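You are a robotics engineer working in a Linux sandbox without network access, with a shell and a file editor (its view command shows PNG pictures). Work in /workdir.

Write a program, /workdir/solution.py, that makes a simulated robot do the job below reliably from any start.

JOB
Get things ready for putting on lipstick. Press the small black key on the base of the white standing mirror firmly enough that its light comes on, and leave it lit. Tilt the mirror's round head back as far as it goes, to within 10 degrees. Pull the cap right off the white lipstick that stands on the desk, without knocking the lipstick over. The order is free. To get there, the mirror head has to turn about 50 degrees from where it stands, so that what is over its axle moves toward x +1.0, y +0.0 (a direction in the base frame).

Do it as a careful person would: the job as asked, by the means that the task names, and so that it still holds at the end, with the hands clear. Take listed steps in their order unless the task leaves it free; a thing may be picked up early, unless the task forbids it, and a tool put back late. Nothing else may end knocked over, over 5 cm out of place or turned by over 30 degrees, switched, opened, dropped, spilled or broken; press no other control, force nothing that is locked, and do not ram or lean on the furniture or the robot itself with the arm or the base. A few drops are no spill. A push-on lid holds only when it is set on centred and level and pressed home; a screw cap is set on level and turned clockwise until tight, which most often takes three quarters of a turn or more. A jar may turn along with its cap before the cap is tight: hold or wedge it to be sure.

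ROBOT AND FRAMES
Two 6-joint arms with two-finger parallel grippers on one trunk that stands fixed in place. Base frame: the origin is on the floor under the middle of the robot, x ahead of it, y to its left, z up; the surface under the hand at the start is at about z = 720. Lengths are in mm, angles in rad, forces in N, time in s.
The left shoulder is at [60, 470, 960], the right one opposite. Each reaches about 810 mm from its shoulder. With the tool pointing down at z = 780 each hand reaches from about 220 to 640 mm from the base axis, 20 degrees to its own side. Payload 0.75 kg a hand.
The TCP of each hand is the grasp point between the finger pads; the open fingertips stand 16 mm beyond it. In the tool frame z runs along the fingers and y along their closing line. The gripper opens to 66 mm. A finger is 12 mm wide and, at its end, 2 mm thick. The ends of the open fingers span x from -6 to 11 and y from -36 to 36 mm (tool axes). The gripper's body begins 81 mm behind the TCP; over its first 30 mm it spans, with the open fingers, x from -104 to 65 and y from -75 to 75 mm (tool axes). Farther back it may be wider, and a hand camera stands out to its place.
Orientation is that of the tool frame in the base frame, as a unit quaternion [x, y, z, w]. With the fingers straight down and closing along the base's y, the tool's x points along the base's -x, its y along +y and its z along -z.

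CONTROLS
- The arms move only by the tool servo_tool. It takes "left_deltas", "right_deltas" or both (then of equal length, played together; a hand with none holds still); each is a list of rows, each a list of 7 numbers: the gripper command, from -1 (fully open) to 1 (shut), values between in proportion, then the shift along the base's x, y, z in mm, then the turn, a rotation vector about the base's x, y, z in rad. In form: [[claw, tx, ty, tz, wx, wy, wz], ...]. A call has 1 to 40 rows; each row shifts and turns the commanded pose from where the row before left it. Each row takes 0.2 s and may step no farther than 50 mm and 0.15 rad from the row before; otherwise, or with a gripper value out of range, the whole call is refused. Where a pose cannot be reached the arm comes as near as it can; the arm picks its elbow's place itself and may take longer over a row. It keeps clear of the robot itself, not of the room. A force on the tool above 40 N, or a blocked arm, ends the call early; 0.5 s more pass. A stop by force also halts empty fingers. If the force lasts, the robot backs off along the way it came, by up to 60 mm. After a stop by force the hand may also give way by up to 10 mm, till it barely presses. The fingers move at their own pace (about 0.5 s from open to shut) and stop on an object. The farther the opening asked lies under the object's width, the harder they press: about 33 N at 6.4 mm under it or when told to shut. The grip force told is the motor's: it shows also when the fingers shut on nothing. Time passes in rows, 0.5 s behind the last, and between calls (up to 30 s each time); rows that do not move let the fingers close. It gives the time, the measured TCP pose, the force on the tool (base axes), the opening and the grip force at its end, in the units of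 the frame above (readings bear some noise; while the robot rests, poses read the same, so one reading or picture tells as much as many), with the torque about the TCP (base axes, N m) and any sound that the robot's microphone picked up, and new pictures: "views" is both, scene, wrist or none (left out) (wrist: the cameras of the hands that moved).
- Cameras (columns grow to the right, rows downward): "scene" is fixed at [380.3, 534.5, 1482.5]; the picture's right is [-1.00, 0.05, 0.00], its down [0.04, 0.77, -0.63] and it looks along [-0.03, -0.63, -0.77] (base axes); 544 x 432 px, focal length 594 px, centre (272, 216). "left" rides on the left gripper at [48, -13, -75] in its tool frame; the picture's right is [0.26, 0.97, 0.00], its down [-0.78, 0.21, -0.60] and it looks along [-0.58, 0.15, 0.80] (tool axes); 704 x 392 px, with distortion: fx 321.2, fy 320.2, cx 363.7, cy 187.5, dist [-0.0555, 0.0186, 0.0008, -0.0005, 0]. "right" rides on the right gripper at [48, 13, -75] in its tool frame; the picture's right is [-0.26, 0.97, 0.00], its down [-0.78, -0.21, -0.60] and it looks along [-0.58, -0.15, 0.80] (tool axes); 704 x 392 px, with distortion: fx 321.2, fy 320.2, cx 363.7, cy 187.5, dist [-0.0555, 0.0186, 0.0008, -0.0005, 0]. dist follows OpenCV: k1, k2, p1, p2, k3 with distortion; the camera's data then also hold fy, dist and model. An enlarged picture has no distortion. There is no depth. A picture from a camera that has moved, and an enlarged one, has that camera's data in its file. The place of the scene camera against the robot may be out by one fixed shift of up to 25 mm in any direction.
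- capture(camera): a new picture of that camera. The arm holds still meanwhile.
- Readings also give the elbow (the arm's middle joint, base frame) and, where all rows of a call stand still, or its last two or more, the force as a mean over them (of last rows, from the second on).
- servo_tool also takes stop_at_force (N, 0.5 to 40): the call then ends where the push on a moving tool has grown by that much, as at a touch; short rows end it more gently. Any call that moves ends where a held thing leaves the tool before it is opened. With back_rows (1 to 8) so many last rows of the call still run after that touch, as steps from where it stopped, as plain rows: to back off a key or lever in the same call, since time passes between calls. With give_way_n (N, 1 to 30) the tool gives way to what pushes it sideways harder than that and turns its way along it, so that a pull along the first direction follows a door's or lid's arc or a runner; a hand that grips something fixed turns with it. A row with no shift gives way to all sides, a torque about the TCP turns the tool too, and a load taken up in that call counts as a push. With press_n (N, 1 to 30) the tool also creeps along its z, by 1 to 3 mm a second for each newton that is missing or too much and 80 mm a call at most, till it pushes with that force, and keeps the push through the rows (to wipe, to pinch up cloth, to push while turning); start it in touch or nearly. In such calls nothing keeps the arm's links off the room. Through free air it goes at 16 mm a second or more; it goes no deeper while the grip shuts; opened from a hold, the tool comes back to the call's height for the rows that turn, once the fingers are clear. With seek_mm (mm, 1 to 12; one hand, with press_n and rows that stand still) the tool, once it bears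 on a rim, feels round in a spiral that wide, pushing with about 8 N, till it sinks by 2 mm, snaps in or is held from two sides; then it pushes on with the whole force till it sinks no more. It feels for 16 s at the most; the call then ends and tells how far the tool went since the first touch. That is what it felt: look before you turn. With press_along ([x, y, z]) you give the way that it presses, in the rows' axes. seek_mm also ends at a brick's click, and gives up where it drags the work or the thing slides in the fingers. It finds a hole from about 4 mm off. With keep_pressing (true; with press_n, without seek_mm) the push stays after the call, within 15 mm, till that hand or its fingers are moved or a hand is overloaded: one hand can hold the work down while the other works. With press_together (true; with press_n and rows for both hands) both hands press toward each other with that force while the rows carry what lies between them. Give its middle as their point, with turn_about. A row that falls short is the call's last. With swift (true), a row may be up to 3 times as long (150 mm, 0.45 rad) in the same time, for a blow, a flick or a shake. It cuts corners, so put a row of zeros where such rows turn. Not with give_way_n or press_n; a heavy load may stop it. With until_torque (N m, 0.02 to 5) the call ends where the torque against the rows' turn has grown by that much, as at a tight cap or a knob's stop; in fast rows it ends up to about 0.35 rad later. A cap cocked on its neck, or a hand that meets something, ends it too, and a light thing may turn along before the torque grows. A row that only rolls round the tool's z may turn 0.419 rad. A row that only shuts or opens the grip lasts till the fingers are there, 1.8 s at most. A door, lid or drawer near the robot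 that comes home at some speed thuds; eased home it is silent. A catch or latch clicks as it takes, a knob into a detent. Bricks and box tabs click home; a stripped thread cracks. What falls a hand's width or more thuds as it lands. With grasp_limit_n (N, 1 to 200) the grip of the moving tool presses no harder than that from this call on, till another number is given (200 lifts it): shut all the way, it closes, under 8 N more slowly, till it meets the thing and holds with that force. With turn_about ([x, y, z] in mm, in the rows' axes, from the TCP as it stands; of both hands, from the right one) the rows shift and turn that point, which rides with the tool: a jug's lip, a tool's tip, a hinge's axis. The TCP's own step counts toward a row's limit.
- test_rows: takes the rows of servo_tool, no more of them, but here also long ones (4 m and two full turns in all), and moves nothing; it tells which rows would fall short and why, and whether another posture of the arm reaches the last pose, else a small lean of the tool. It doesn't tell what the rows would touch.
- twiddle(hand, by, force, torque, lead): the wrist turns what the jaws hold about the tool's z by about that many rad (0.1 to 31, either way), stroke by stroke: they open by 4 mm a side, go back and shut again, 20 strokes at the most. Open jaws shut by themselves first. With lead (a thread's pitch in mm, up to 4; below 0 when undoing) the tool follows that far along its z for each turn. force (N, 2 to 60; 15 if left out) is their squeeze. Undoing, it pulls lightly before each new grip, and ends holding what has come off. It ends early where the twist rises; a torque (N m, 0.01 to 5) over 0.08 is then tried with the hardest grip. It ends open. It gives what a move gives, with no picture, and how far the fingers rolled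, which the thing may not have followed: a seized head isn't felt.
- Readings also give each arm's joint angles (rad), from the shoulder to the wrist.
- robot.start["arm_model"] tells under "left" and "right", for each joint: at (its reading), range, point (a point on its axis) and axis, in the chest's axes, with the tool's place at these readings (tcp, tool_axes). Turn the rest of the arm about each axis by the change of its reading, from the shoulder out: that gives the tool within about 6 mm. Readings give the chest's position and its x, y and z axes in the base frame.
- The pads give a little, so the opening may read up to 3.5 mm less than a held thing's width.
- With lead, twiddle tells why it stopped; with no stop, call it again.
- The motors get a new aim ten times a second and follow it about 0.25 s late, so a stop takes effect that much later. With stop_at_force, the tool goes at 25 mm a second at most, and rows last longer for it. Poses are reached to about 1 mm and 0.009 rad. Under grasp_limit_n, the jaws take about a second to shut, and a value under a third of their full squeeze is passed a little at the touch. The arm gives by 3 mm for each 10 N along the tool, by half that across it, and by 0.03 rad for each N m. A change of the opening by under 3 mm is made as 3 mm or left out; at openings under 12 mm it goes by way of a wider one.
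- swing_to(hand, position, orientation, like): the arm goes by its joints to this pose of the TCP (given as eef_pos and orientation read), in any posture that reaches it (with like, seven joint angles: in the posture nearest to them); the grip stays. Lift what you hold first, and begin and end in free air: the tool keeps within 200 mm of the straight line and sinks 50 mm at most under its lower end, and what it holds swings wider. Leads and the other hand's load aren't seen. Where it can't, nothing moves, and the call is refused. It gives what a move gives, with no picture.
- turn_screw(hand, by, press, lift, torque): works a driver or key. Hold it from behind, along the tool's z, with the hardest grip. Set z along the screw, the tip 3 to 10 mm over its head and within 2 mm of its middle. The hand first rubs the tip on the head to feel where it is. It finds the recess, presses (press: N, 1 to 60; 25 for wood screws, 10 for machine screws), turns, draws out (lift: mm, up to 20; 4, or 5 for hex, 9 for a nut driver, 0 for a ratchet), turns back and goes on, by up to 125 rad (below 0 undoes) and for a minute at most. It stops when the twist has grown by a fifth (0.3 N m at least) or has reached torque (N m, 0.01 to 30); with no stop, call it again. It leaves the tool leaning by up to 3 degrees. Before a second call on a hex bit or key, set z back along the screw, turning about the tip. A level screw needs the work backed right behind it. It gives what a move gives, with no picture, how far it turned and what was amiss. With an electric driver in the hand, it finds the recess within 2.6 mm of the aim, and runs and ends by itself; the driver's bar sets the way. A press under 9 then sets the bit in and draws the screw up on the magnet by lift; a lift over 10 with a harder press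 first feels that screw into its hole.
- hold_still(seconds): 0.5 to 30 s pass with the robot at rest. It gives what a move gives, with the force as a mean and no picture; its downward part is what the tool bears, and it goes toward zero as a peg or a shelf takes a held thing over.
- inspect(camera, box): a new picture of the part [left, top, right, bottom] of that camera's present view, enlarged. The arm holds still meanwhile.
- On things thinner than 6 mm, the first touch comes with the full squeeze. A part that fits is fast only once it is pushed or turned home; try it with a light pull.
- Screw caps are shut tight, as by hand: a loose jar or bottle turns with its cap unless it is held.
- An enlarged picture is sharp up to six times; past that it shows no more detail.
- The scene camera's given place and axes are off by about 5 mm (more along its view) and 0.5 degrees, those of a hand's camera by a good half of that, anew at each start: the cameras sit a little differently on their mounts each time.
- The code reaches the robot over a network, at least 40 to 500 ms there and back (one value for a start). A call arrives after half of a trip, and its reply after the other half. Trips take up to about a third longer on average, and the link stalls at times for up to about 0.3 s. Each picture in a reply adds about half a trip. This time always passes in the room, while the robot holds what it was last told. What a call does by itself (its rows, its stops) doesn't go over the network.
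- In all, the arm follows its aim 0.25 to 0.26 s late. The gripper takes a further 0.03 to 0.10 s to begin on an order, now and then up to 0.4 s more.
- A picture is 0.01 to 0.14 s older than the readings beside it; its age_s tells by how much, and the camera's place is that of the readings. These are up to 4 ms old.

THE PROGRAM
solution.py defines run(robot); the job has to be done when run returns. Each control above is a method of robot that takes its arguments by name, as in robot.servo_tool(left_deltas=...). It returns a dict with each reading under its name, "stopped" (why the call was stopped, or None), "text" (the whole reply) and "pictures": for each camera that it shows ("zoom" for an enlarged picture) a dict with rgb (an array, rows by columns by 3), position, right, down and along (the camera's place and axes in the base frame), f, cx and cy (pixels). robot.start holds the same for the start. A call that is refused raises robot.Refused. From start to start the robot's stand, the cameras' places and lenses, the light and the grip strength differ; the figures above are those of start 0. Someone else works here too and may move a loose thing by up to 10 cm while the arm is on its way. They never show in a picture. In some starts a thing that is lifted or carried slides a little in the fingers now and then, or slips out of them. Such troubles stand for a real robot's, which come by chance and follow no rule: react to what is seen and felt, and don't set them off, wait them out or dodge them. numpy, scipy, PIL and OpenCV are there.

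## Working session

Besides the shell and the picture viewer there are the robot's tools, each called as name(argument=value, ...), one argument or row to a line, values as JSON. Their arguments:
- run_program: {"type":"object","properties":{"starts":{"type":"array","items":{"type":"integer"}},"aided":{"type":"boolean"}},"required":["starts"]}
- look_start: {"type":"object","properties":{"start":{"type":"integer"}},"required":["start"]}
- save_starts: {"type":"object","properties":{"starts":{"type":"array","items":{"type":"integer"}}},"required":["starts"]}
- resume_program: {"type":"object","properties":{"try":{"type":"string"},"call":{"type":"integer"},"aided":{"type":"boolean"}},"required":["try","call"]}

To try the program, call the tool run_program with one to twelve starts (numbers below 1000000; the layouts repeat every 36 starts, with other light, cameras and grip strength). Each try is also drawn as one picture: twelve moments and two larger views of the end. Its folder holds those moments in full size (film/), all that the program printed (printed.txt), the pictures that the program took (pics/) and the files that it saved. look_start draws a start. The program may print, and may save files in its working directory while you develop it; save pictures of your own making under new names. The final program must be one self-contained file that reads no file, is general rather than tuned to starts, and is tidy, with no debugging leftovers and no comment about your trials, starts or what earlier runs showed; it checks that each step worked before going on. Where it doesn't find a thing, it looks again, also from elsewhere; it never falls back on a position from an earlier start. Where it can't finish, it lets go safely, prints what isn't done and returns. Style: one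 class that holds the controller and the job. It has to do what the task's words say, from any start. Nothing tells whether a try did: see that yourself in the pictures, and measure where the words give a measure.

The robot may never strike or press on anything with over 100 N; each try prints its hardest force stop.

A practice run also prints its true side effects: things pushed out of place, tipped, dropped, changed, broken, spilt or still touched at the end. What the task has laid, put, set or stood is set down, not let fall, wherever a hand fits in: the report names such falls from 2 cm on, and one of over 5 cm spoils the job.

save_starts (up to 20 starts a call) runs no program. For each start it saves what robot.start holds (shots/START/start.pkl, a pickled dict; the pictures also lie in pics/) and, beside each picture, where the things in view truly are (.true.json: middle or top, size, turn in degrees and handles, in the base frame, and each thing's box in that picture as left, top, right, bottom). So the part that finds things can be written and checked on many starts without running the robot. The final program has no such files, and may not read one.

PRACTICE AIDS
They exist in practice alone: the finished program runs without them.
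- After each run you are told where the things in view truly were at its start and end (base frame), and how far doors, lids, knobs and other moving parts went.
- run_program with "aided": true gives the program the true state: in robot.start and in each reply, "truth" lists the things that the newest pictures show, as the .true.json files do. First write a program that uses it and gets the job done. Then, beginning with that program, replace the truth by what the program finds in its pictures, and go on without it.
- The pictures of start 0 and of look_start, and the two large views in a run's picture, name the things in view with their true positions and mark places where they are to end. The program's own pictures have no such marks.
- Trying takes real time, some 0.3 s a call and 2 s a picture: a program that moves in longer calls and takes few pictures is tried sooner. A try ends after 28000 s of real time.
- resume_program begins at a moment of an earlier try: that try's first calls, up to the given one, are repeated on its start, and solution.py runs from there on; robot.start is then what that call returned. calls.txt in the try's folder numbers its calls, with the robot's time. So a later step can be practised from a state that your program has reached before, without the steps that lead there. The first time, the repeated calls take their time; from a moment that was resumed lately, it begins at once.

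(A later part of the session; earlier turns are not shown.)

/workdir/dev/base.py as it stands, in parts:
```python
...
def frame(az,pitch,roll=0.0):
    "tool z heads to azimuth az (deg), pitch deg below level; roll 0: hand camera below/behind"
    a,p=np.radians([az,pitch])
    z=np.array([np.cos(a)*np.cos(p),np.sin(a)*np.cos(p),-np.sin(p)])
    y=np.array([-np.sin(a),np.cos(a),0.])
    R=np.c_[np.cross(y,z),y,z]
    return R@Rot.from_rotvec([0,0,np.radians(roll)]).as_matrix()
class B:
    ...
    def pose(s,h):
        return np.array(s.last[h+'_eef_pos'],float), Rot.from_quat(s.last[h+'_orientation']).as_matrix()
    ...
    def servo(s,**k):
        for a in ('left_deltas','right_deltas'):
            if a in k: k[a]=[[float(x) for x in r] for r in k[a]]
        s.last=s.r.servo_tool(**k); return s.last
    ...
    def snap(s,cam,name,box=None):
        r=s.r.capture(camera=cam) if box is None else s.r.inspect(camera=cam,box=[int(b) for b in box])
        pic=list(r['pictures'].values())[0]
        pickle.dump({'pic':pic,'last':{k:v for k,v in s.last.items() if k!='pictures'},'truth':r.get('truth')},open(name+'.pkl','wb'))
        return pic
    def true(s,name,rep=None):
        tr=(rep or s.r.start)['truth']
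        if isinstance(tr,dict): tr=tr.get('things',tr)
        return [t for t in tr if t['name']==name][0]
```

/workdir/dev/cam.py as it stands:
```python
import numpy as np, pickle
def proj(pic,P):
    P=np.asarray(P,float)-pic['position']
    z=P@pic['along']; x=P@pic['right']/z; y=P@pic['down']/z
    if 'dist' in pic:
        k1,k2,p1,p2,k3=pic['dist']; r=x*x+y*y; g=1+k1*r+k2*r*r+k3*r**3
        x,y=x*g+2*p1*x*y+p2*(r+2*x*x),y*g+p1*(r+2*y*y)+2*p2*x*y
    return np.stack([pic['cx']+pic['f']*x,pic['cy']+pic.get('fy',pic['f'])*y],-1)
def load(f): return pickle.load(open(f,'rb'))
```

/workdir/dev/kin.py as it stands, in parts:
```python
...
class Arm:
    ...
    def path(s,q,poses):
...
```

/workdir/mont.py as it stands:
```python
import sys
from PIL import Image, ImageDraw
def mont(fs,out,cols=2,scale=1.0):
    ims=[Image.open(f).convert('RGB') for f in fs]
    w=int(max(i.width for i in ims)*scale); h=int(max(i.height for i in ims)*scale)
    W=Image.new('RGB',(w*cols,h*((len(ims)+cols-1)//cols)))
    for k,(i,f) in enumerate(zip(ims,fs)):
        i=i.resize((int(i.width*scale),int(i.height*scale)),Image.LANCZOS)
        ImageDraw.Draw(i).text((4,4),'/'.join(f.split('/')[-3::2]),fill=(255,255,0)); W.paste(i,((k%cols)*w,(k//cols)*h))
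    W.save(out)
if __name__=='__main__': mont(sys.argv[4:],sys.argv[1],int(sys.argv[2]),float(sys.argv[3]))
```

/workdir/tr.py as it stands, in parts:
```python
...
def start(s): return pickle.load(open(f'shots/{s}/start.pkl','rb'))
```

View /workdir/v/a.png

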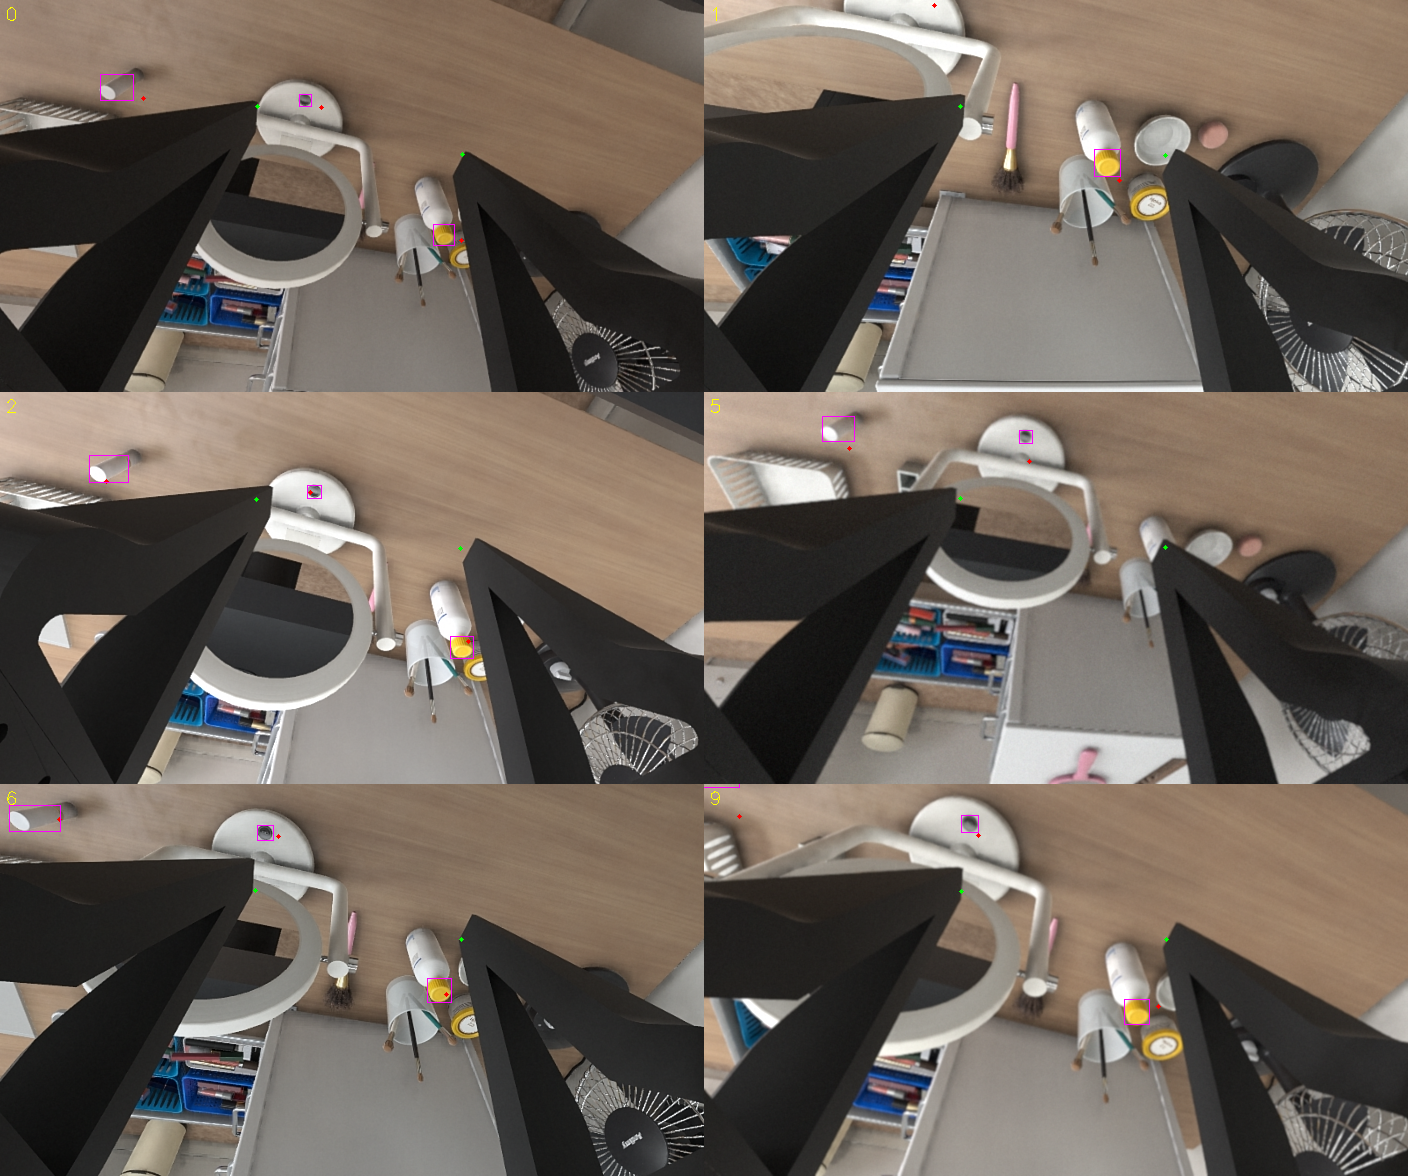

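```bash
cd /workdir; cat > dev/e3.py <<'E'
def run(robot):
    b=B(robot); log=[]
    m=np.array(b.true('lighted mirror')['centre']); m[2]=720
    l=np.array(b.true('white-cased pink lipstick')['centre']); l[2]=720
    cmd={h:b.pose(h) for h in ('left','right')}
    def to(h,p,R,name=None):
        p0,R0=cmd[h]; w=Rot.from_matrix(R@R0.T).as_rotvec(); d=p-p0
        n=max(1,int(np.ceil(max(np.linalg.norm(d)/35,np.linalg.norm(w)/.12))))
        b.servo(**{h+'_deltas':[[-1,*(d/n),*(w/n)]]*n+[[-1,0,0,0,0,0,0]]*2}); cmd[h]=(p,R)
        log.append((h,p,R,{k:v for k,v in b.last.items() if k!='pictures'}))
        if b.last['stopped']: print(b.last['stopped'])
        if name: b.snap(h,name)
    home=dict(cmd)
    to('right',np.array([300,-300,1000.]),frame(0,90))
    V=[([-150,0,330],0,90),([-150,0,330],-25,80),([-130,80,300],-40,75),([-170,0,250],0,70),([-150,-60,230],20,75),([-140,50,200],-20,65),([-150,0,200],0,60),([-120,0,140],0,55),([-110,60,140],-35,55),([-120,0,140],0,55),([-110,-60,140],25,60),([-120,0,140],0,55),([-130,0,220],0,70),([-120,0,140],0,55),([-120,-90,200],-40,70),([-110,-150,160],-50,55),([-130,-100,250],-60,80)]
    for i,(d,a,p) in enumerate(V): to('left',m+d,frame(a,p),f'L{i:02d}')
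    to('left',np.array([280,330,1080.]),frame(0,90))
    V=[([-120,0,280],0,90),([-120,-20,280],30,80),([-100,0,250],60,75),([-130,60,220],40,70),([-120,100,200],50,65),([-60,-80,200],70,70),([-60,-60,140],55,60),([-100,0,140],20,60),([-60,-60,140],55,60),([-10,-90,140],80,60),([-60,-60,140],55,60),([-40,-60,80],65,50),([-100,60,160],45,60),([-130,100,280],20,80)]
    for i,(d,a,p) in enumerate(V): to('right',l+d,frame(a,p),f'R{i:02d}')
    pickle.dump(log,open('log.pkl','wb'))
E
cat dev/base.py dev/e3.py > solution.py
```

```text
(no output)
```

run_program(
  starts=[1,6],
  aided=true,
)

```text
start 1: the program ran to its end; ended at 77 s after 64 calls; force stops 0; side effects: none; picture: runs/005_start1/film.png
truly, at the start (base frame, mm): mirror light key middle [388.0, 180.0, 738.0], slid to -0.0 (shut 0.0, open 2.0); mirror head middle [431.0, 180.0, 930.0], turned to 10.0 degrees (shut -10.0, open 60.0); white-cased pink lipstick middle [420.0, -60.0, 735.0], turned 0.0 degrees; white-cased pink lipstick cap middle [420.0, -60.0, 771.0], turned 0.0 degrees; lid middle [500.0, 430.0, 847.0], turned 80.0 degrees; micellar water bottle middle [500.0, 430.0, 786.0], turned 80.0 degrees; lipstick stand middle [525.0, 20.0, 739.0], turned 0.0 degrees; foundation pump middle [625.0, 28.0, 826.0], slid to -0.0 (shut 0.0, open 5.0); lighted mirror middle [430.0, 180.0, 831.0], turned -90.0 degrees; foundation brush middle [600.0, 411.0, 804.0], turned -9.0 degrees; white basket middle [550.0, -160.0, 748.0], turned 3.0 degrees; blending brush middle [582.0, 459.0, 804.0], turned -130.0 degrees; foundation bottle middle [625.0, 30.0, 767.0], turned 0.0 degrees; eyeshadow brush middle [633.0, 450.0, 804.0], turned 110.0 degrees; powder brush middle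 [560.0, 320.0, 736.0], turned 4.0 degrees; tumbler middle [605.0, 440.0, 766.0], turned 0.0 degrees
truly, at the end (base frame, mm): mirror light key middle [388.0, 180.0, 738.0], slid to -0.0 (shut 0.0, open 2.0); mirror head middle [431.0, 180.0, 930.0], turned to 10.0 degrees (shut -10.0, open 60.0); white-cased pink lipstick middle [420.0, -60.0, 735.0], turned 0.0 degrees; white-cased pink lipstick cap middle [420.0, -60.0, 771.0], turned 0.0 degrees; lighted mirror middle [430.0, 180.0, 831.0], turned -90.0 degrees; lid middle [500.0, 430.0, 847.0], turned 80.0 degrees; lipstick stand middle [525.0, 20.0, 739.0], turned 0.0 degrees; foundation pump middle [625.0, 28.0, 826.0], slid to -0.0 (shut 0.0, open 5.0); micellar water bottle middle [500.0, 430.0, 786.0], turned 80.0 degrees; foundation bottle middle [625.0, 30.0, 767.0], turned 0.0 degrees; blending brush middle [582.0, 459.0, 804.0], turned -130.0 degrees; white basket middle [550.0, -160.0, 748.0], turned 3.0 degrees
truly, parts that move: mirror light key slides from 0 (shut) to 2 (open) mm: -0 at the start, -0 to -0 on the way, -0 at the end; mirror head turns from -10 (shut) to 60 (open) degrees: 10 at the start, 10 to 10 on the way, 10 at the end; foundation pump slides from 0 (shut) to 5 (open) mm: -0 at the start, -0 to -0 on the way, -0 at the end; setting powder compact lid turns from 0 (shut) to 125 (open) degrees: -0 at the start, -0 to -0 on the way, -0 at the end

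start 6: the program ran to its end; ended at 66 s after 64 calls; force stops 0; side effects: none; picture: runs/005_start6/film.png
truly, at the start (base frame, mm): mirror light key middle [388.0, 80.0, 738.0], slid to -0.0 (shut 0.0, open 2.0); mirror head middle [431.0, 80.0, 930.0], turned to 10.0 degrees (shut -10.0, open 60.0); white-cased pink lipstick middle [420.0, -160.0, 735.0], turned 0.0 degrees; lid middle [500.0, 330.0, 847.0], turned 80.0 degrees; white-cased pink lipstick cap middle [420.0, -160.0, 771.0], turned 0.0 degrees; lighted mirror middle [430.0, 80.0, 831.0], turned -90.0 degrees; micellar water bottle middle [500.0, 330.0, 786.0], turned 80.0 degrees; foundation brush middle [600.0, 311.0, 804.0], turned -9.0 degrees; lipstick stand middle [525.0, -80.0, 739.0], turned 0.0 degrees; blending brush middle [582.0, 359.0, 804.0], turned -130.0 degrees; foundation pump middle [625.0, -72.0, 826.0], slid to -0.0 (shut 0.0, open 5.0)
truly, at the end (base frame, mm): mirror light key middle [388.0, 80.0, 738.0], slid to -0.0 (shut 0.0, open 2.0); mirror head middle [431.0, 80.0, 930.0], turned to 10.0 degrees (shut -10.0, open 60.0); white-cased pink lipstick middle [420.0, -160.0, 735.0], turned 0.0 degrees; white-cased pink lipstick cap middle [420.0, -160.0, 771.0], turned 0.0 degrees; lid middle [500.0, 330.0, 847.0], turned 80.0 degrees; lighted mirror middle [430.0, 80.0, 831.0], turned -90.0 degrees; lipstick stand middle [525.0, -80.0, 739.0], turned 0.0 degrees; micellar water bottle middle [500.0, 330.0, 786.0], turned 80.0 degrees; foundation pump middle [625.0, -72.0, 826.0], slid to -0.0 (shut 0.0, open 5.0); blending brush middle [582.0, 359.0, 804.0], turned -130.0 degrees; foundation bottle middle [625.0, -70.0, 767.0], turned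 0.0 degrees; white basket middle [550.0, -260.0, 748.0], turned 3.0 degrees
truly, parts that move: mirror light key slides from 0 (shut) to 2 (open) mm: -0 at the start, -0 to -0 on the way, -0 at the end; mirror head turns from -10 (shut) to 60 (open) degrees: 10 at the start, 10 to 10 on the way, 10 at the end; foundation pump slides from 0 (shut) to 5 (open) mm: -0 at the start, -0 to -0 on the way, -0 at the end; desk fan vanes turns from 0 (shut) to 180 (open) degrees: 0 at the start, 0 to 0 on the way, 0 at the end
```

```bash
cd /workdir; python3 -c "
import sys; sys.path.insert(0,'dev')
from cam import *; from base import *; from tr import *; from kin import *
for s in (1,6):
    d=start(s); A={h:Arm(d['arm_model'][h]) for h in ('left','right')}
    prev={h:A[h].at for h in A}
    for h,p,R,L in load(f'runs/005_start{s}/log.pkl')[:(40 if s==1 else 8)]:
        q=np.array(L[h+'_joint angles'])[J]; pm=np.array(L[h+'_eef_pos']); Rm=Rot.from_quat(L[h+'_orientation']).as_matrix()
        qm,_=A[h].ik(pm,Rm,q); qc,e=A[h].ik(p,R,q)
        print(h[0],'move',np.round(q-prev[h],2),'lag',np.round(1000*(qc-qm)).astype(int),'fk',A[h].fk(q)[0]-pm,'F',L[h+'_ft_force']); prev[h]=q
"; P=runs/005_start1/pics; python3 mont.py v/a.png 4 0.62 $(ls $P/*left.png | tail -n +2 | head -17 | sed -n '1p;2p;3p;4p;5p;6p;7p;8p;9p;15p;16p;17p') $(ls $P/*right.png | sed -n '2p;3p;5p;6p;7p;8p;13p;15p')
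```

```text
r move [-0.34 -0.71  1.07 -0.   -0.36 -0.33] lag [  3  -6  14  -4 -20  -1] fk [-0.13 -0.14 -0.08] F [11.1, 10.0, 3.2]
l move [ 0.47  0.1  -0.01 -0.   -0.09  0.47] lag [ -1  11 -14   2  -3  -3] fk [-0.06  0.13 -0.25] F [-8.5, 13.6, -6.5]
l move [ 0.05 -0.07  0.11 -0.08 -0.18 -0.37] lag [  3 -22   4  -5  -2  -7] fk [-0.33 -0.01  0.14] F [10.0, -14.6, 6.4]
l move [-0.25 -0.21  0.32  0.08 -0.22 -0.53] lag [  3 -13   7  -6 -11   4] fk [-0.13 -0.18  0.1 ] F [11.1, -10.7, 5.5]
l move [ 0.43  0.18  0.   -0.36 -0.06  1.27] lag [ -3  21 -24  10   7  -5] fk [-0.02  0.36 -0.3 ] F [-4.5, 13.7, -5.0]
l move [-0.    0.3  -0.32  0.08  0.14  0.28] lag [ -8  13 -22   9   5  -1] fk [ 0.14  0.26 -0.33] F [-8.0, 15.1, -4.2]
l move [-0.19 -0.36  0.62 -0.12 -0.56 -0.7 ] lag [-4 -5 -7  5 -2 -6] fk [ 0.05 -0.11 -0.14] F [7.2, -13.9, -1.5]
l move [ 0.23  0.16 -0.16 -0.25  0.21  0.69] lag [ -3  18 -19   9   1  -1] fk [-0.12 -0.08 -0.27] F [-4.1, 14.6, -0.9]
l move [-0.04  0.18  0.04 -0.29 -0.17  0.29] lag [-12  17  -2   3 -10  -3] fk [ 0.13 -0.19 -0.2 ] F [-0.7, -4.0, 7.0]
l move [-0.37 -0.2   0.32 -0.12 -0.61 -0.67] lag [ 4 -7 -5 -9  8 16] fk [-0.14 -0.07 -0.17] F [9.9, -10.8, -3.4]
l move [ 0.36  0.2  -0.3   0.11  0.59  0.67] lag [  2  14 -22  12   5   1] fk [-0.05 -0.28 -0.01] F [-4.3, 13.9, 1.4]
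l move [ 0.03  0.26 -0.46  0.33  0.37  0.07] lag [ -3   9 -20  13   1  -4] fk [ 0.01  0.11 -0.21] F [-5.1, 16.7, 0.9]
l move [-0.03 -0.23  0.45 -0.33 -0.36 -0.06] lag [ -6 -15  -7  14  -4 -12] fk [-0.4   0.18 -0.21] F [5.7, -15.2, -6.6]
l move [-0.1  -0.16 -0.19  0.57  0.26 -0.64] lag [ -3 -18 -20   7   8  -6] fk [-0.02  0.15 -0.51] F [-0.9, -0.6, -10.2]
l move [ 0.09  0.13  0.2  -0.58 -0.26  0.64] lag [  2  18 -13  19   4 -13] fk [0.24 0.07 0.2 ] F [1.9, -3.1, 6.5]
l move [-0.09  0.02 -0.37  0.8   0.08 -1.44] lag [  1  13 -20  -5  11   6] fk [ 0.2  -0.17  0.48] F [-9.3, 14.5, -1.9]
l move [ 0.04  0.13  0.03 -0.19 -0.43  0.06] lag [  8  14 -11  -1   9   5] fk [0.28 0.03 0.46] F [3.5, -2.7, 7.6]
l move [-0.06 -0.06 -0.29  0.36  0.81 -0.53] lag [ -1 -21 -23  -8   6   4] fk [-0.21  0.13 -0.05] F [-1.3, 1.3, -8.1]
l move [-0.44 -0.57  0.25 -0.02  0.47  0.61] lag [ -9 -17  10   1   2  -3] fk [ 0.24  0.49 -0.22] F [8.5, -6.8, 2.7]
r move [ 0.42  0.58 -0.77 -0.    0.17  0.42] lag [ 4 14 -6  0 -1  4] fk [-0.05 -0.01  0.02] F [-8.6, -16.1, -5.4]
r move [ 0.01 -0.13  0.25 -0.08 -0.24 -0.49] lag [  7 -20   6 -18  -6   4] fk [ 0.04  0.38 -0.42] F [9.8, 14.4, 2.2]
r move [-0.06  0.01  0.05  0.11 -0.2  -0.62] lag [  7  15   7 -24 -14  16] fk [ 0.35 -0.1  -0.14] F [-0.1, 2.0, 5.7]
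r move [ 0.17  0.12 -0.04 -0.21 -0.11  0.61] lag [  7  19 -14 -19  -4  21] fk [ 0.06 -0.38 -0.12] F [-5.3, -15.4, 0.0]
r move [ 0.    0.1  -0.06  0.02 -0.15 -0.17] lag [  7  17 -17 -25   5  27] fk [ 0.1  -0.28  0.06] F [-4.2, -9.5, 1.1]
r move [-0.41 -0.26  0.42  0.38 -0.01 -0.96] lag [  7 -27  23 -24 -33  19] fk [-0.34  0.27 -0.46] F [10.4, 12.6, -4.6]
r move [ 0.06  0.02  0.2   0.03 -0.47  0.24] lag [ 12  26   4 -69 -32  72] fk [-0.28 -0.16 -0.02] F [2.6, 1.3, 6.4]
r move [ 0.33  0.13 -0.18 -0.89  0.28  1.62] lag [  3  26 -21 -11   7  13] fk [-0.36 -0.14 -0.42] F [-4.6, -12.8, 1.9]
r move [-0.33 -0.09  0.18  0.9  -0.29 -1.63] lag [ 13 -10   1 -74 -21  76] fk [-0.12  0.22  0.15] F [10.6, 10.7, -8.0]
r move [-0.25  0.07 -0.16  0.39  0.33 -0.92] lag [ 15  13   5  -4 -48   2] fk [ 0.27 -0.5   0.4 ] F [-13.1, -6.4, 0.8]
r move [ 0.25 -0.07  0.16 -0.4  -0.32  0.93] lag [ 16 -10   3 -67 -34  71] fk [-0.17  0.25  0.45] F [10.8, 9.6, -5.6]
r move [-0.11  0.15  0.06  1.43 -0.07 -1.67] lag [  12   26    2  110  -20 -102] fk [0.01 0.23 0.35] F [0.8, 2.0, 5.4]
r move [ 0.41 -0.01 -0.42 -1.98  0.27  2.58] lag [  7  20 -19 -27   5  29] fk [-0.1   0.29 -0.08] F [-4.9, -13.8, 1.2]
r move [ 0.07  0.26 -0.95  0.17  1.04  0.28] lag [  3  14 -10  -2   8   4] fk [ 0.15 -0.16  0.12] F [-9.7, -26.2, -9.2]
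r move [-0.45 -0.5   0.87  0.01 -0.37 -0.45] lag [  7  -5   7  -5 -13   8] fk [0.56 0.18 0.01] F [9.6, 9.6, 4.4]
l move [ 0.18  0.16 -0.1  -0.   -0.07  0.18] lag [ -1  11 -13   2  -6   3] fk [ 0.35 -0.08 -0.11] F [-9.8, 17.6, -7.5]
l move [ 0.04 -0.07  0.15 -0.1  -0.19 -0.38] lag [  3 -23   1  -6  -3   2] fk [-0.11  0.11  0.33] F [9.3, -17.7, 4.6]
l move [-0.16 -0.26  0.44  0.04 -0.3  -0.41] lag [  3 -15   3  -8  -6   6] fk [ 0.15 -0.06  0.18] F [9.7, -14.3, 4.4]
l move [ 0.31  0.23 -0.12 -0.3   0.03  1.1 ] lag [ -3  23 -31   3  12   1] fk [ 0.47 -0.35  0.46] F [-4.8, 17.6, -4.5]
l move [-0.02  0.31 -0.42  0.08  0.22  0.25] lag [ -7  19 -33  14  16  -3] fk [-0.4   0.2  -0.32] F [-8.6, 20.8, -5.0]
l move [-0.11 -0.41  0.78 -0.15 -0.64 -0.57] lag [  0  -7 -11  -5   2   4] fk [-0.32 -0.38  0.17] F [6.9, -16.2, -1.7]
l move [ 0.15  0.17 -0.23 -0.17  0.24  0.53] lag [ -1  21 -25   2   5   2] fk [0.34 0.06 0.04] F [-3.3, 15.8, -0.5]
```

View /workdir/v/a.png

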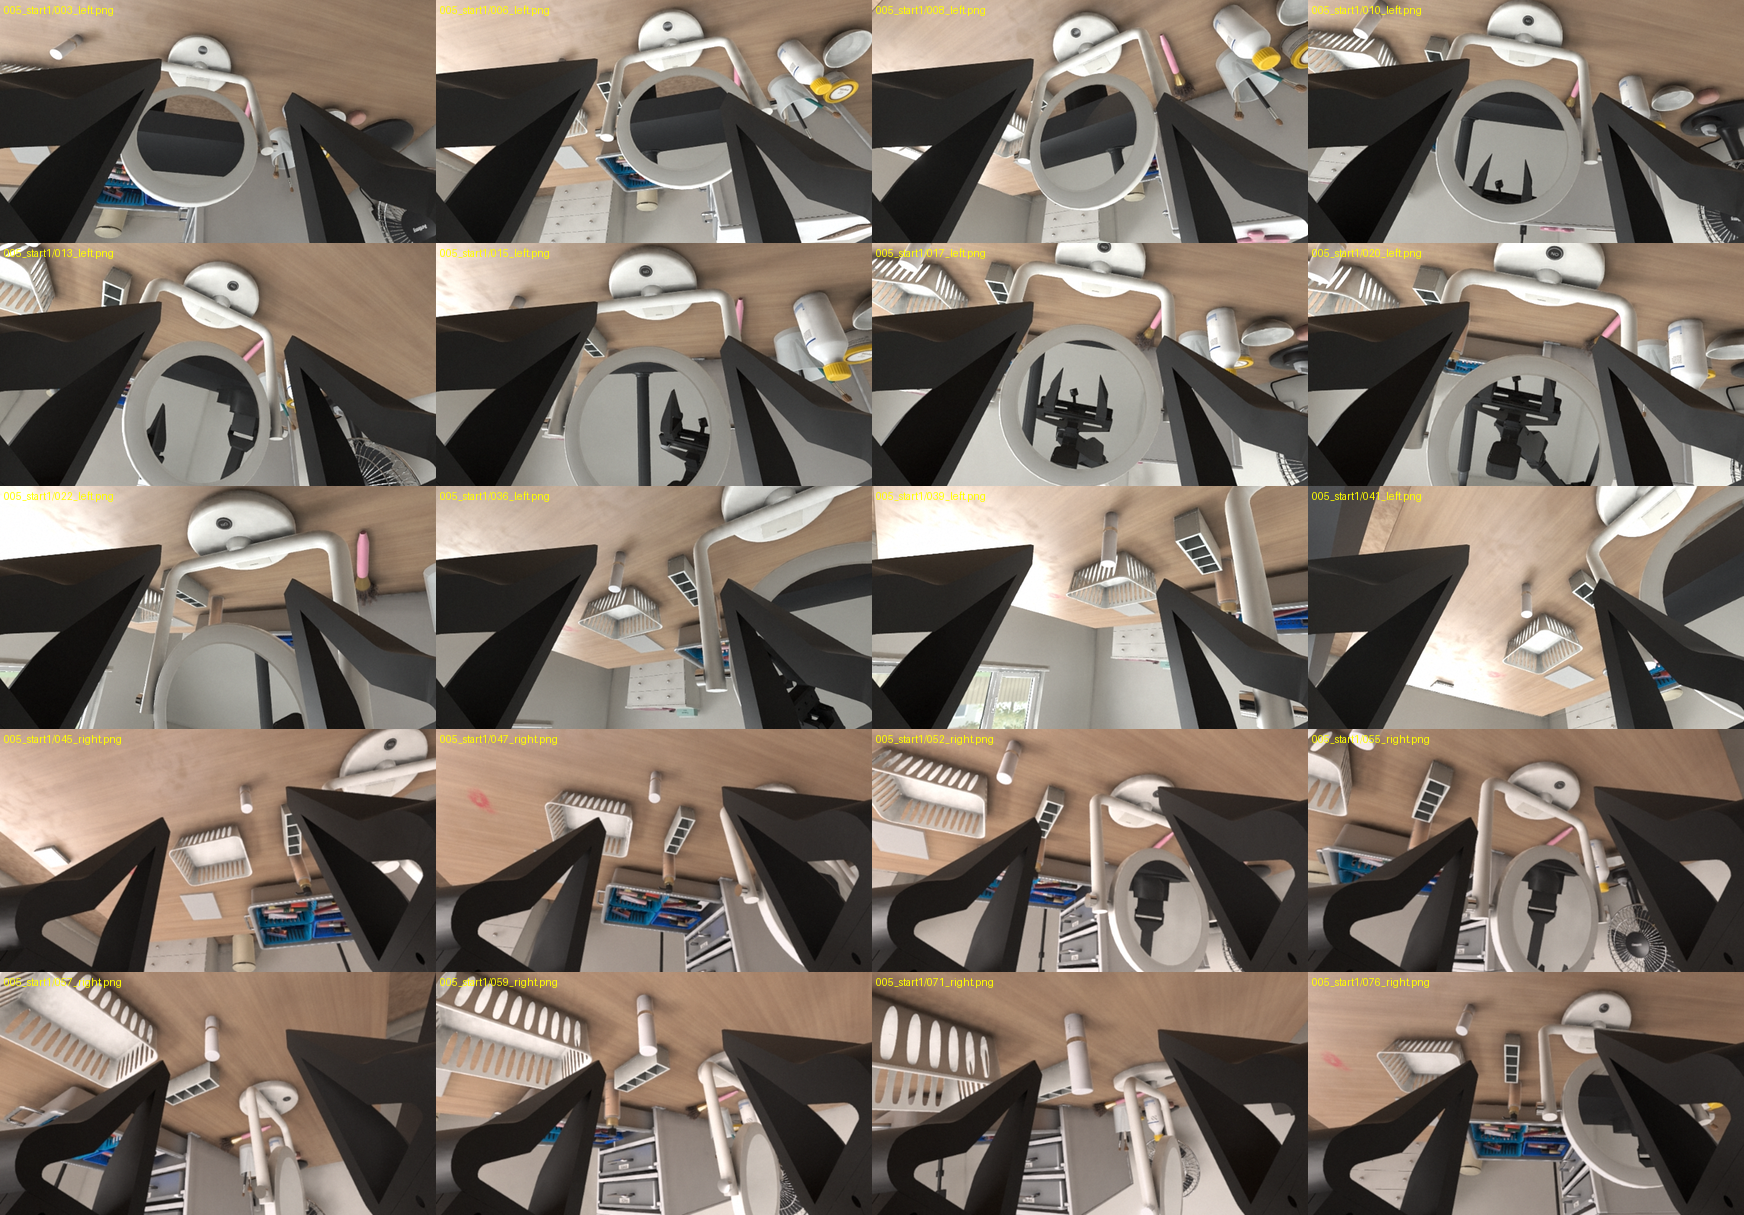

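```bash
cd /workdir; python3 -c "
import sys; sys.path.insert(0,'dev')
from cam import *; from base import *; from tr import *
a=load('runs/005_start1/L16.pkl')['pic']['rgb']; b=load('runs/005_start6/R13.pkl')['pic']['rgb']
ims=[]
for im in (a,b):
    c=(255*(im[60:260,180:560]/255.)**0.6).astype(np.uint8); c=cv2.resize(c,None,fx=3,fy=3,interpolation=cv2.INTER_CUBIC)
    for x in range(200,560,20): cv2.putText(c,str(x),((x-180)*3-10,12),0,.35,(255,0,0)); cv2.line(c,((x-180)*3+1,14),((x-180)*3+1,22),(255,0,0))
    for y in range(80,260,20): cv2.putText(c,str(y),(0,(y-60)*3+4),0,.35,(255,0,0)); cv2.line(c,(24,(y-60)*3+1),(32,(y-60)*3+1),(255,0,0))
    ims.append(c)
cv2.imwrite('v/a.png',np.vstack(ims)[...,::-1])
"
```

```text
(no output)
```

View /workdir/v/a.png

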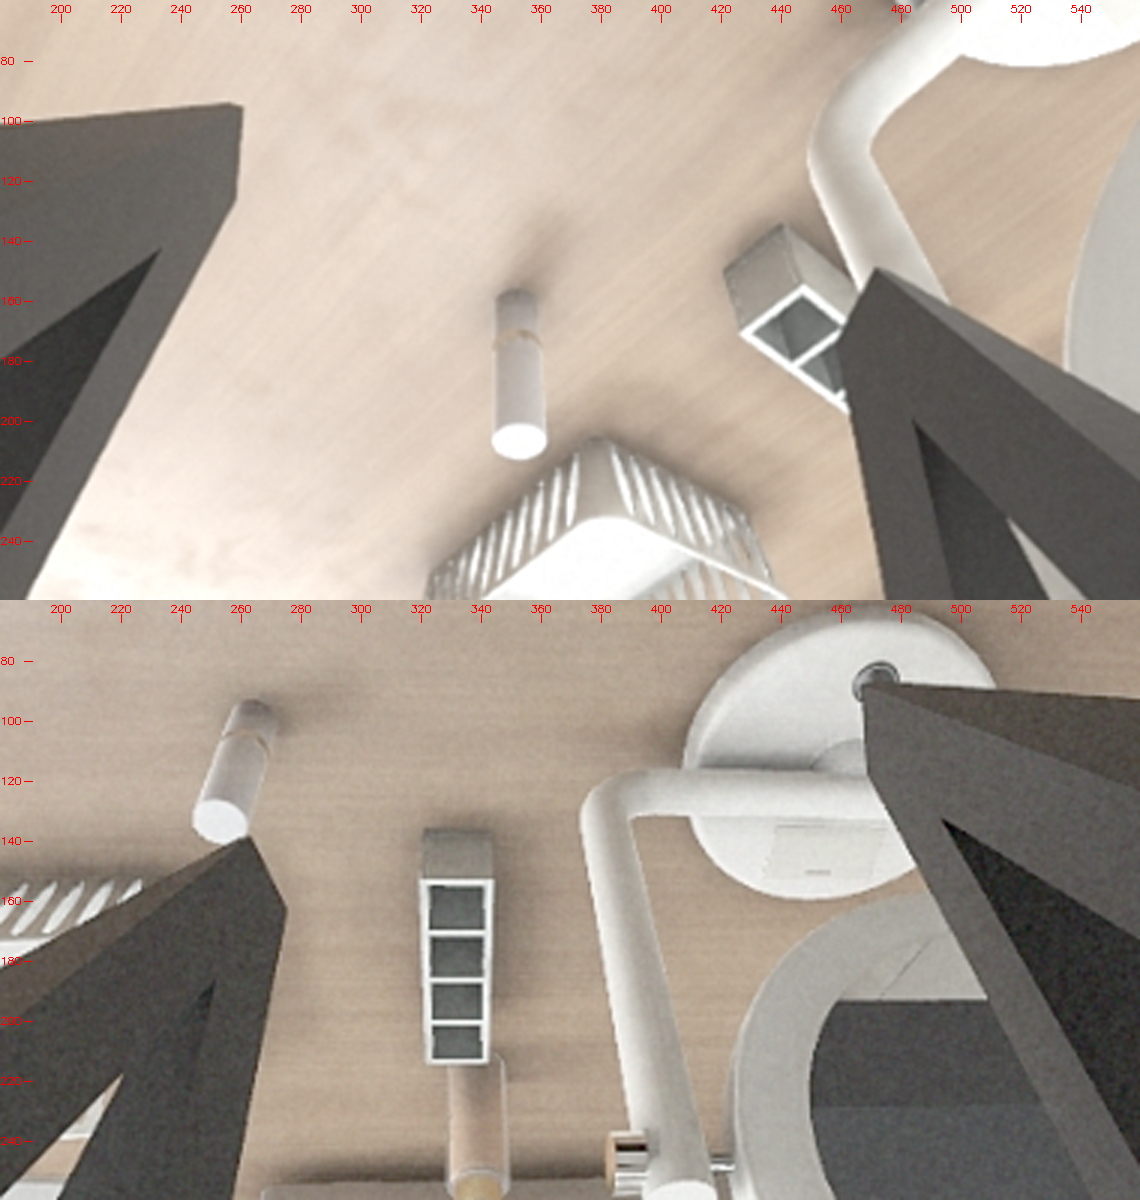

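```bash
cd /workdir; cat > dev/vis.py <<'E'
import numpy as np, cv2
from scipy.spatial.transform import Rotation as Rot
def rv(w): return Rot.from_rotvec(w).as_matrix()
def pix(pic,P):
    "camera-frame points to pixels"
    z=np.maximum(P[...,2],1e-3); x=P[...,0]/z; y=P[...,1]/z
    if 'dist' in pic:
        k1,k2,p1,p2,k3=pic['dist']; r=np.minimum(x*x+y*y,4); g=1+k1*r+k2*r*r+k3*r**3
        x,y=x*g+2*p1*x*y+p2*(r+2*x*x),y*g+p1*(r+2*y*y)+2*p2*x*y
    return np.stack([pic['cx']+pic['f']*x,pic['cy']+pic.get('fy',pic['f'])*y],-1)
def camR(pic):
    return Rot.from_matrix(np.c_[pic['right'],pic['down'],pic['along']]).as_matrix()
def sample(img,uv):
    return cv2.remap(img,uv[...,0].astype(np.float32),uv[...,1].astype(np.float32),cv2.INTER_LINEAR,borderMode=cv2.BORDER_REPLICATE)
def feat(rgb):
    f=np.log(cv2.GaussianBlur(rgb.astype(np.float32),(0,0),0.8)+12)
    return np.dstack([f.mean(2),1.5*(f[...,0]-f[...,2]),1.5*(f[...,1]-(f[...,0]+f[...,2])/2)])
def profiles(F,uv,n,reach,along=1.5):
    s=np.arange(-reach-1,reach+1.01,0.5); t=np.c_[-n[:,1],n[:,0]]
    pr=sum(sample(F,uv[:,None]+s[None,:,None]*n[:,None]+a*t[:,None]) for a in (-along,0,along))/3
    return s[2:-2],(pr[:,4:]-pr[:,:-4])/2
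def peak(s,g,reach):
    w=g*np.exp(-0.5*(s/reach)**2)
    ok=np.zeros(g.shape,bool); ok[:,1:-1]=(g[:,1:-1]>=g[:,:-2])&(g[:,1:-1]>g[:,2:])
    i=np.clip(np.argmax(w*ok,1),1,len(s)-2); r=np.arange(len(g))
    a,b,c=g[r,i-1],g[r,i],g[r,i+1]
    return s[i]+0.5*np.clip(0.5*(a-c)/np.minimum(a-2*b+c,-1e-9),-1,1),b*ok[r,i]
E
cat > dev/fing.py <<'E'
import sys; sys.path.insert(0,'dev'); sys.path.insert(0,'.')
from vis import *; from tr import *
np.set_printoptions(precision=2,suppress=True,linewidth=150)
def outline(g,half):
    xa,za,xb,zb,xc,yc,xd,yd,th,y0=g
    P=[];T=[];S=[]
    for s in(-1,1):
        h=half+y0
        A=np.array([xa,s*h,za]);B=np.array([xb,s*h,zb]);C=np.array([xc,s*(h+yc),-20]);D=np.array([xd,s*(h+yd),-10]);E=A+[0,s*th,0]
        for a,b,n in((D,E,14),(A,B,8),(B,C,14)):
            t=np.linspace(.12,.88,n)[:,None]; P.append(a+t*(b-a)); T.append(np.tile((b-a)/np.linalg.norm(b-a),(n,1))); S+= [s]*n
    return np.vstack(P),np.vstack(T),np.array(S)
def uvn(pic,Rc,pc,m,g):
    P,T,S=outline(g,33); R=Rc@rv(m[3:]); p=pc+m[:3]
    uv=pix(pic,(P-p)@R); t=pix(pic,(P+T*.2-p)@R)-uv; t/=np.linalg.norm(t,axis=1)[:,None]
    return uv,np.c_[-t[:,1],t[:,0]]*S[:,None]
D=[]
for s in range(36):
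    d=start(s)
    for h in('left','right'):
        pic=d['pictures'][h]; R=Rot.from_quat(d[h+'_orientation']).as_matrix()
        F=feat(pic['rgb'])
        D.append(dict(s=s,h=h,pic=pic,Rc=R.T@camR(pic),pc=R.T@(pic['position']-d[h+'_eef_pos']),F=F,m=np.zeros(6)))
g=np.array([6,15,-5,15,-14,0,13,12,1.5,0.])
for d in D:
    best=None; G=np.minimum(cv2.GaussianBlur(d['F'][...,0],(0,0),2),4.8)
    uv,n=uvn(d['pic'],d['Rc'],d['pc'],d['m'],g)
    sh=np.mgrid[-40:41:2,-40:41:2].reshape(2,-1).T
    sc=(sample(G,uv+5*n+sh[:,None])-sample(G,uv-5*n+sh[:,None])).mean(1); k=sh[np.argmax(sc)]
    d['m'][:3]=-d['Rc']@np.r_[k*100/321,0]
W=1/np.array([3,3,3,.006,.006,.006])**2
for it,reach in enumerate([14,14,10,10,8,6,4,4,3,3,3,3]):
    Hs=np.diag(1/np.array([5,2,5,2,10,1,10,10,1,.01])**2); bs=np.zeros(10); keep=[]
    for d in D:
        uv,n=uvn(d['pic'],d['Rc'],d['pc'],d['m'],g)
        s,gr=profiles(d['F'],uv,n,reach); off,st=peak(s,np.maximum(gr[...,0],0),reach)
        w=(st>.05)/(1+(off/(reach/4))**2)
        Jm=np.array([((uvn(d['pic'],d['Rc'],d['pc'],d['m']+e,g)[0]-uv)*n).sum(1)/1e-4 for e in np.eye(6)*1e-4]).T
        Jg=np.array([((uvn(d['pic'],d['Rc'],d['pc'],d['m'],g+e)[0]-uv)*n).sum(1)/1e-4 for e in np.eye(10)*1e-4]).T
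        A=Jm.T@(Jm*w[:,None])+np.diag(W); Bm=Jm.T@(Jg*w[:,None]); a=Jm.T@(w*off)-W*d['m']; Ai=np.linalg.inv(A)
        Hs+=Jg.T@(Jg*w[:,None])-Bm.T@Ai@Bm; bs+=Jg.T@(w*off)-Bm.T@Ai@a; keep.append((Ai,Bm,a)); d['res']=np.median(abs(off)); d['off']=off
    dg=np.linalg.solve(Hs,bs); g=g+dg
    for d,(Ai,Bm,a) in zip(D,keep): d['m']+=Ai@(a-Bm@dg)
    print(g,np.mean([d['res'] for d in D]))
for h in('left','right'):
    M=np.array([d['m'] for d in D if d['h']==h]); M[:,3:]*=57.3; print(h,M.mean(0),M.std(0),abs(M).max(0), np.mean([d['pc'] for d in D if d['h']==h],0))
    print(np.median([d['off'] for d in D if d['h']==h],0).round(1))
print(np.array([d['res'] for d in D]))
ims=[]
for d in D[:4]:
    im=d['pic']['rgb'].copy()
    for u in uvn(d['pic'],d['Rc'],d['pc'],d['m'],g)[0]: cv2.circle(im,tuple(u.round().astype(int)),1,(0,255,0),-1)
    ims.append(im)
cv2.imwrite('v/a.png',np.vstack([np.hstack(ims[:2]),np.hstack(ims[2:])])[...,::-1])
E
python3 dev/fing.py
```

```text
[  7.08  17.23  -2.25  16.67 -12.14   1.32  13.12  14.83   4.07  -0.  ] 2.59991383907618
[  6.92  17.33  -2.23  17.39 -14.44   2.91  12.98  14.5    4.28  -0.  ] 0.722430554811985
[  6.86  17.31  -2.23  17.41 -15.6    3.66  12.74  15.24   4.52  -0.  ] 0.2615555278542969
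[  6.87  17.3   -2.23  17.41 -15.83   3.81  12.71  15.32   4.49  -0.  ] 0.19163419854723746
[  6.93  17.28  -2.2   17.4  -15.8    3.8   12.75  15.15   4.33  -0.  ] 0.17577487359651262
[  6.98  17.26  -2.17  17.39 -15.73   3.78  12.77  15.04   4.19  -0.  ] 0.16342560734725944
[  7.    17.22  -2.15  17.37 -15.7    3.77  12.77  15.04   4.15  -0.01] 0.15293557971664187
[  7.01  17.2   -2.14  17.34 -15.68   3.76  12.77  15.02   4.15  -0.01] 0.14703237392111784
[  7.02  17.15  -2.11  17.29 -15.66   3.77  12.76  15.04   4.16  -0.01] 0.14435972752592838
[  7.06  17.07  -2.08  17.22 -15.58   3.74  12.78  14.94   4.11  -0.01] 0.14224200954453814
[  7.09  17.04  -2.07  17.19 -15.53   3.72  12.8   14.88   4.05  -0.01] 0.13523521323804744
[  7.12  16.98  -2.05  17.13 -15.46   3.7   12.82  14.8    3.99  -0.01] 0.13538580252012858
left [ 0.13 -0.86  0.42  0.01 -0.    0.03] [2.09 1.57 2.41 0.1  0.12 0.2 ] [5.46 3.72 6.9  0.27 0.29 0.49] [ 47.82 -11.67 -74.25]
[ 0.   0.   0.   0.  -0.  -0.   0.   0.   0.   0.  -0.  -0.  -0.  -0.1 -0.2 -0.1 -0.  -0.  -0.   0.   0.   0.1 -0.1 -0.2 -0.2 -1.  -2.  -2.4 -0.6
  0.  -0.   0.2  0.1  0.   0.  -0.   0.   0.   0.   0.   0.   0.   0.   0.   0.  -0.  -0.  -0.  -0.   0.   0.   0.   0.  -0.  -0.1 -0.  -0.1 -0.1
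  0.1  0.1  0.1  0.   0.1  0.   0.1  0.   0.1  0.1  0.   0.   0.   0. ]
right [-0.13  1.55 -0.42  0.02  0.01  0.18] [1.73 2.18 3.11 0.13 0.11 0.49] [4.89 6.7  6.65 0.35 0.22 1.67] [ 48.14  11.26 -75.13]
[-0.1 -0.1 -0.1 -0.1 -0.  -0.  -0.  -0.  -0.  -0.  -0.  -0.  -0.  -0.   0.1  0.1  0.   0.   0.1  0.1  0.  -0.  -0.   0.  -0.  -0.  -0.  -0.  -0.1
 -0.1 -0.  -0.  -0.1 -0.1 -0.  -0.1 -0.1 -0.1 -0.  -0.  -0.  -0.  -0.  -0.   0.  -0.   0.1  0.  -0.  -0.  -0.  -0.   0.   0.   0.1  0.1  0.1  0.1
 -0.  -0.  -0.1 -0.1 -0.1 -0.1 -0.1 -0.1 -0.1 -0.1 -0.1 -0.1 -0.   0. ]
[0.09 0.07 0.15 0.1  0.09 0.19 0.13 0.44 0.14 0.49 0.2  0.09 0.19 0.07 0.12 0.07 0.09 0.07 0.12 0.06 0.07 0.08 0.33 0.12 0.13 0.11 0.11 0.55 0.05
 0.12 0.09 0.1  0.1  0.05 0.13 0.11 0.1  0.07 0.2  0.33 0.07 0.12 0.17 0.11 0.08 0.12 0.19 0.1  0.13 0.09 0.19 0.04 0.1  0.06 0.07 0.07 0.09 0.16
 0.16 0.41 0.09 0.05 0.11 0.12 0.11 0.11 0.17 0.06 0.14 0.14 0.1  0.06]
```

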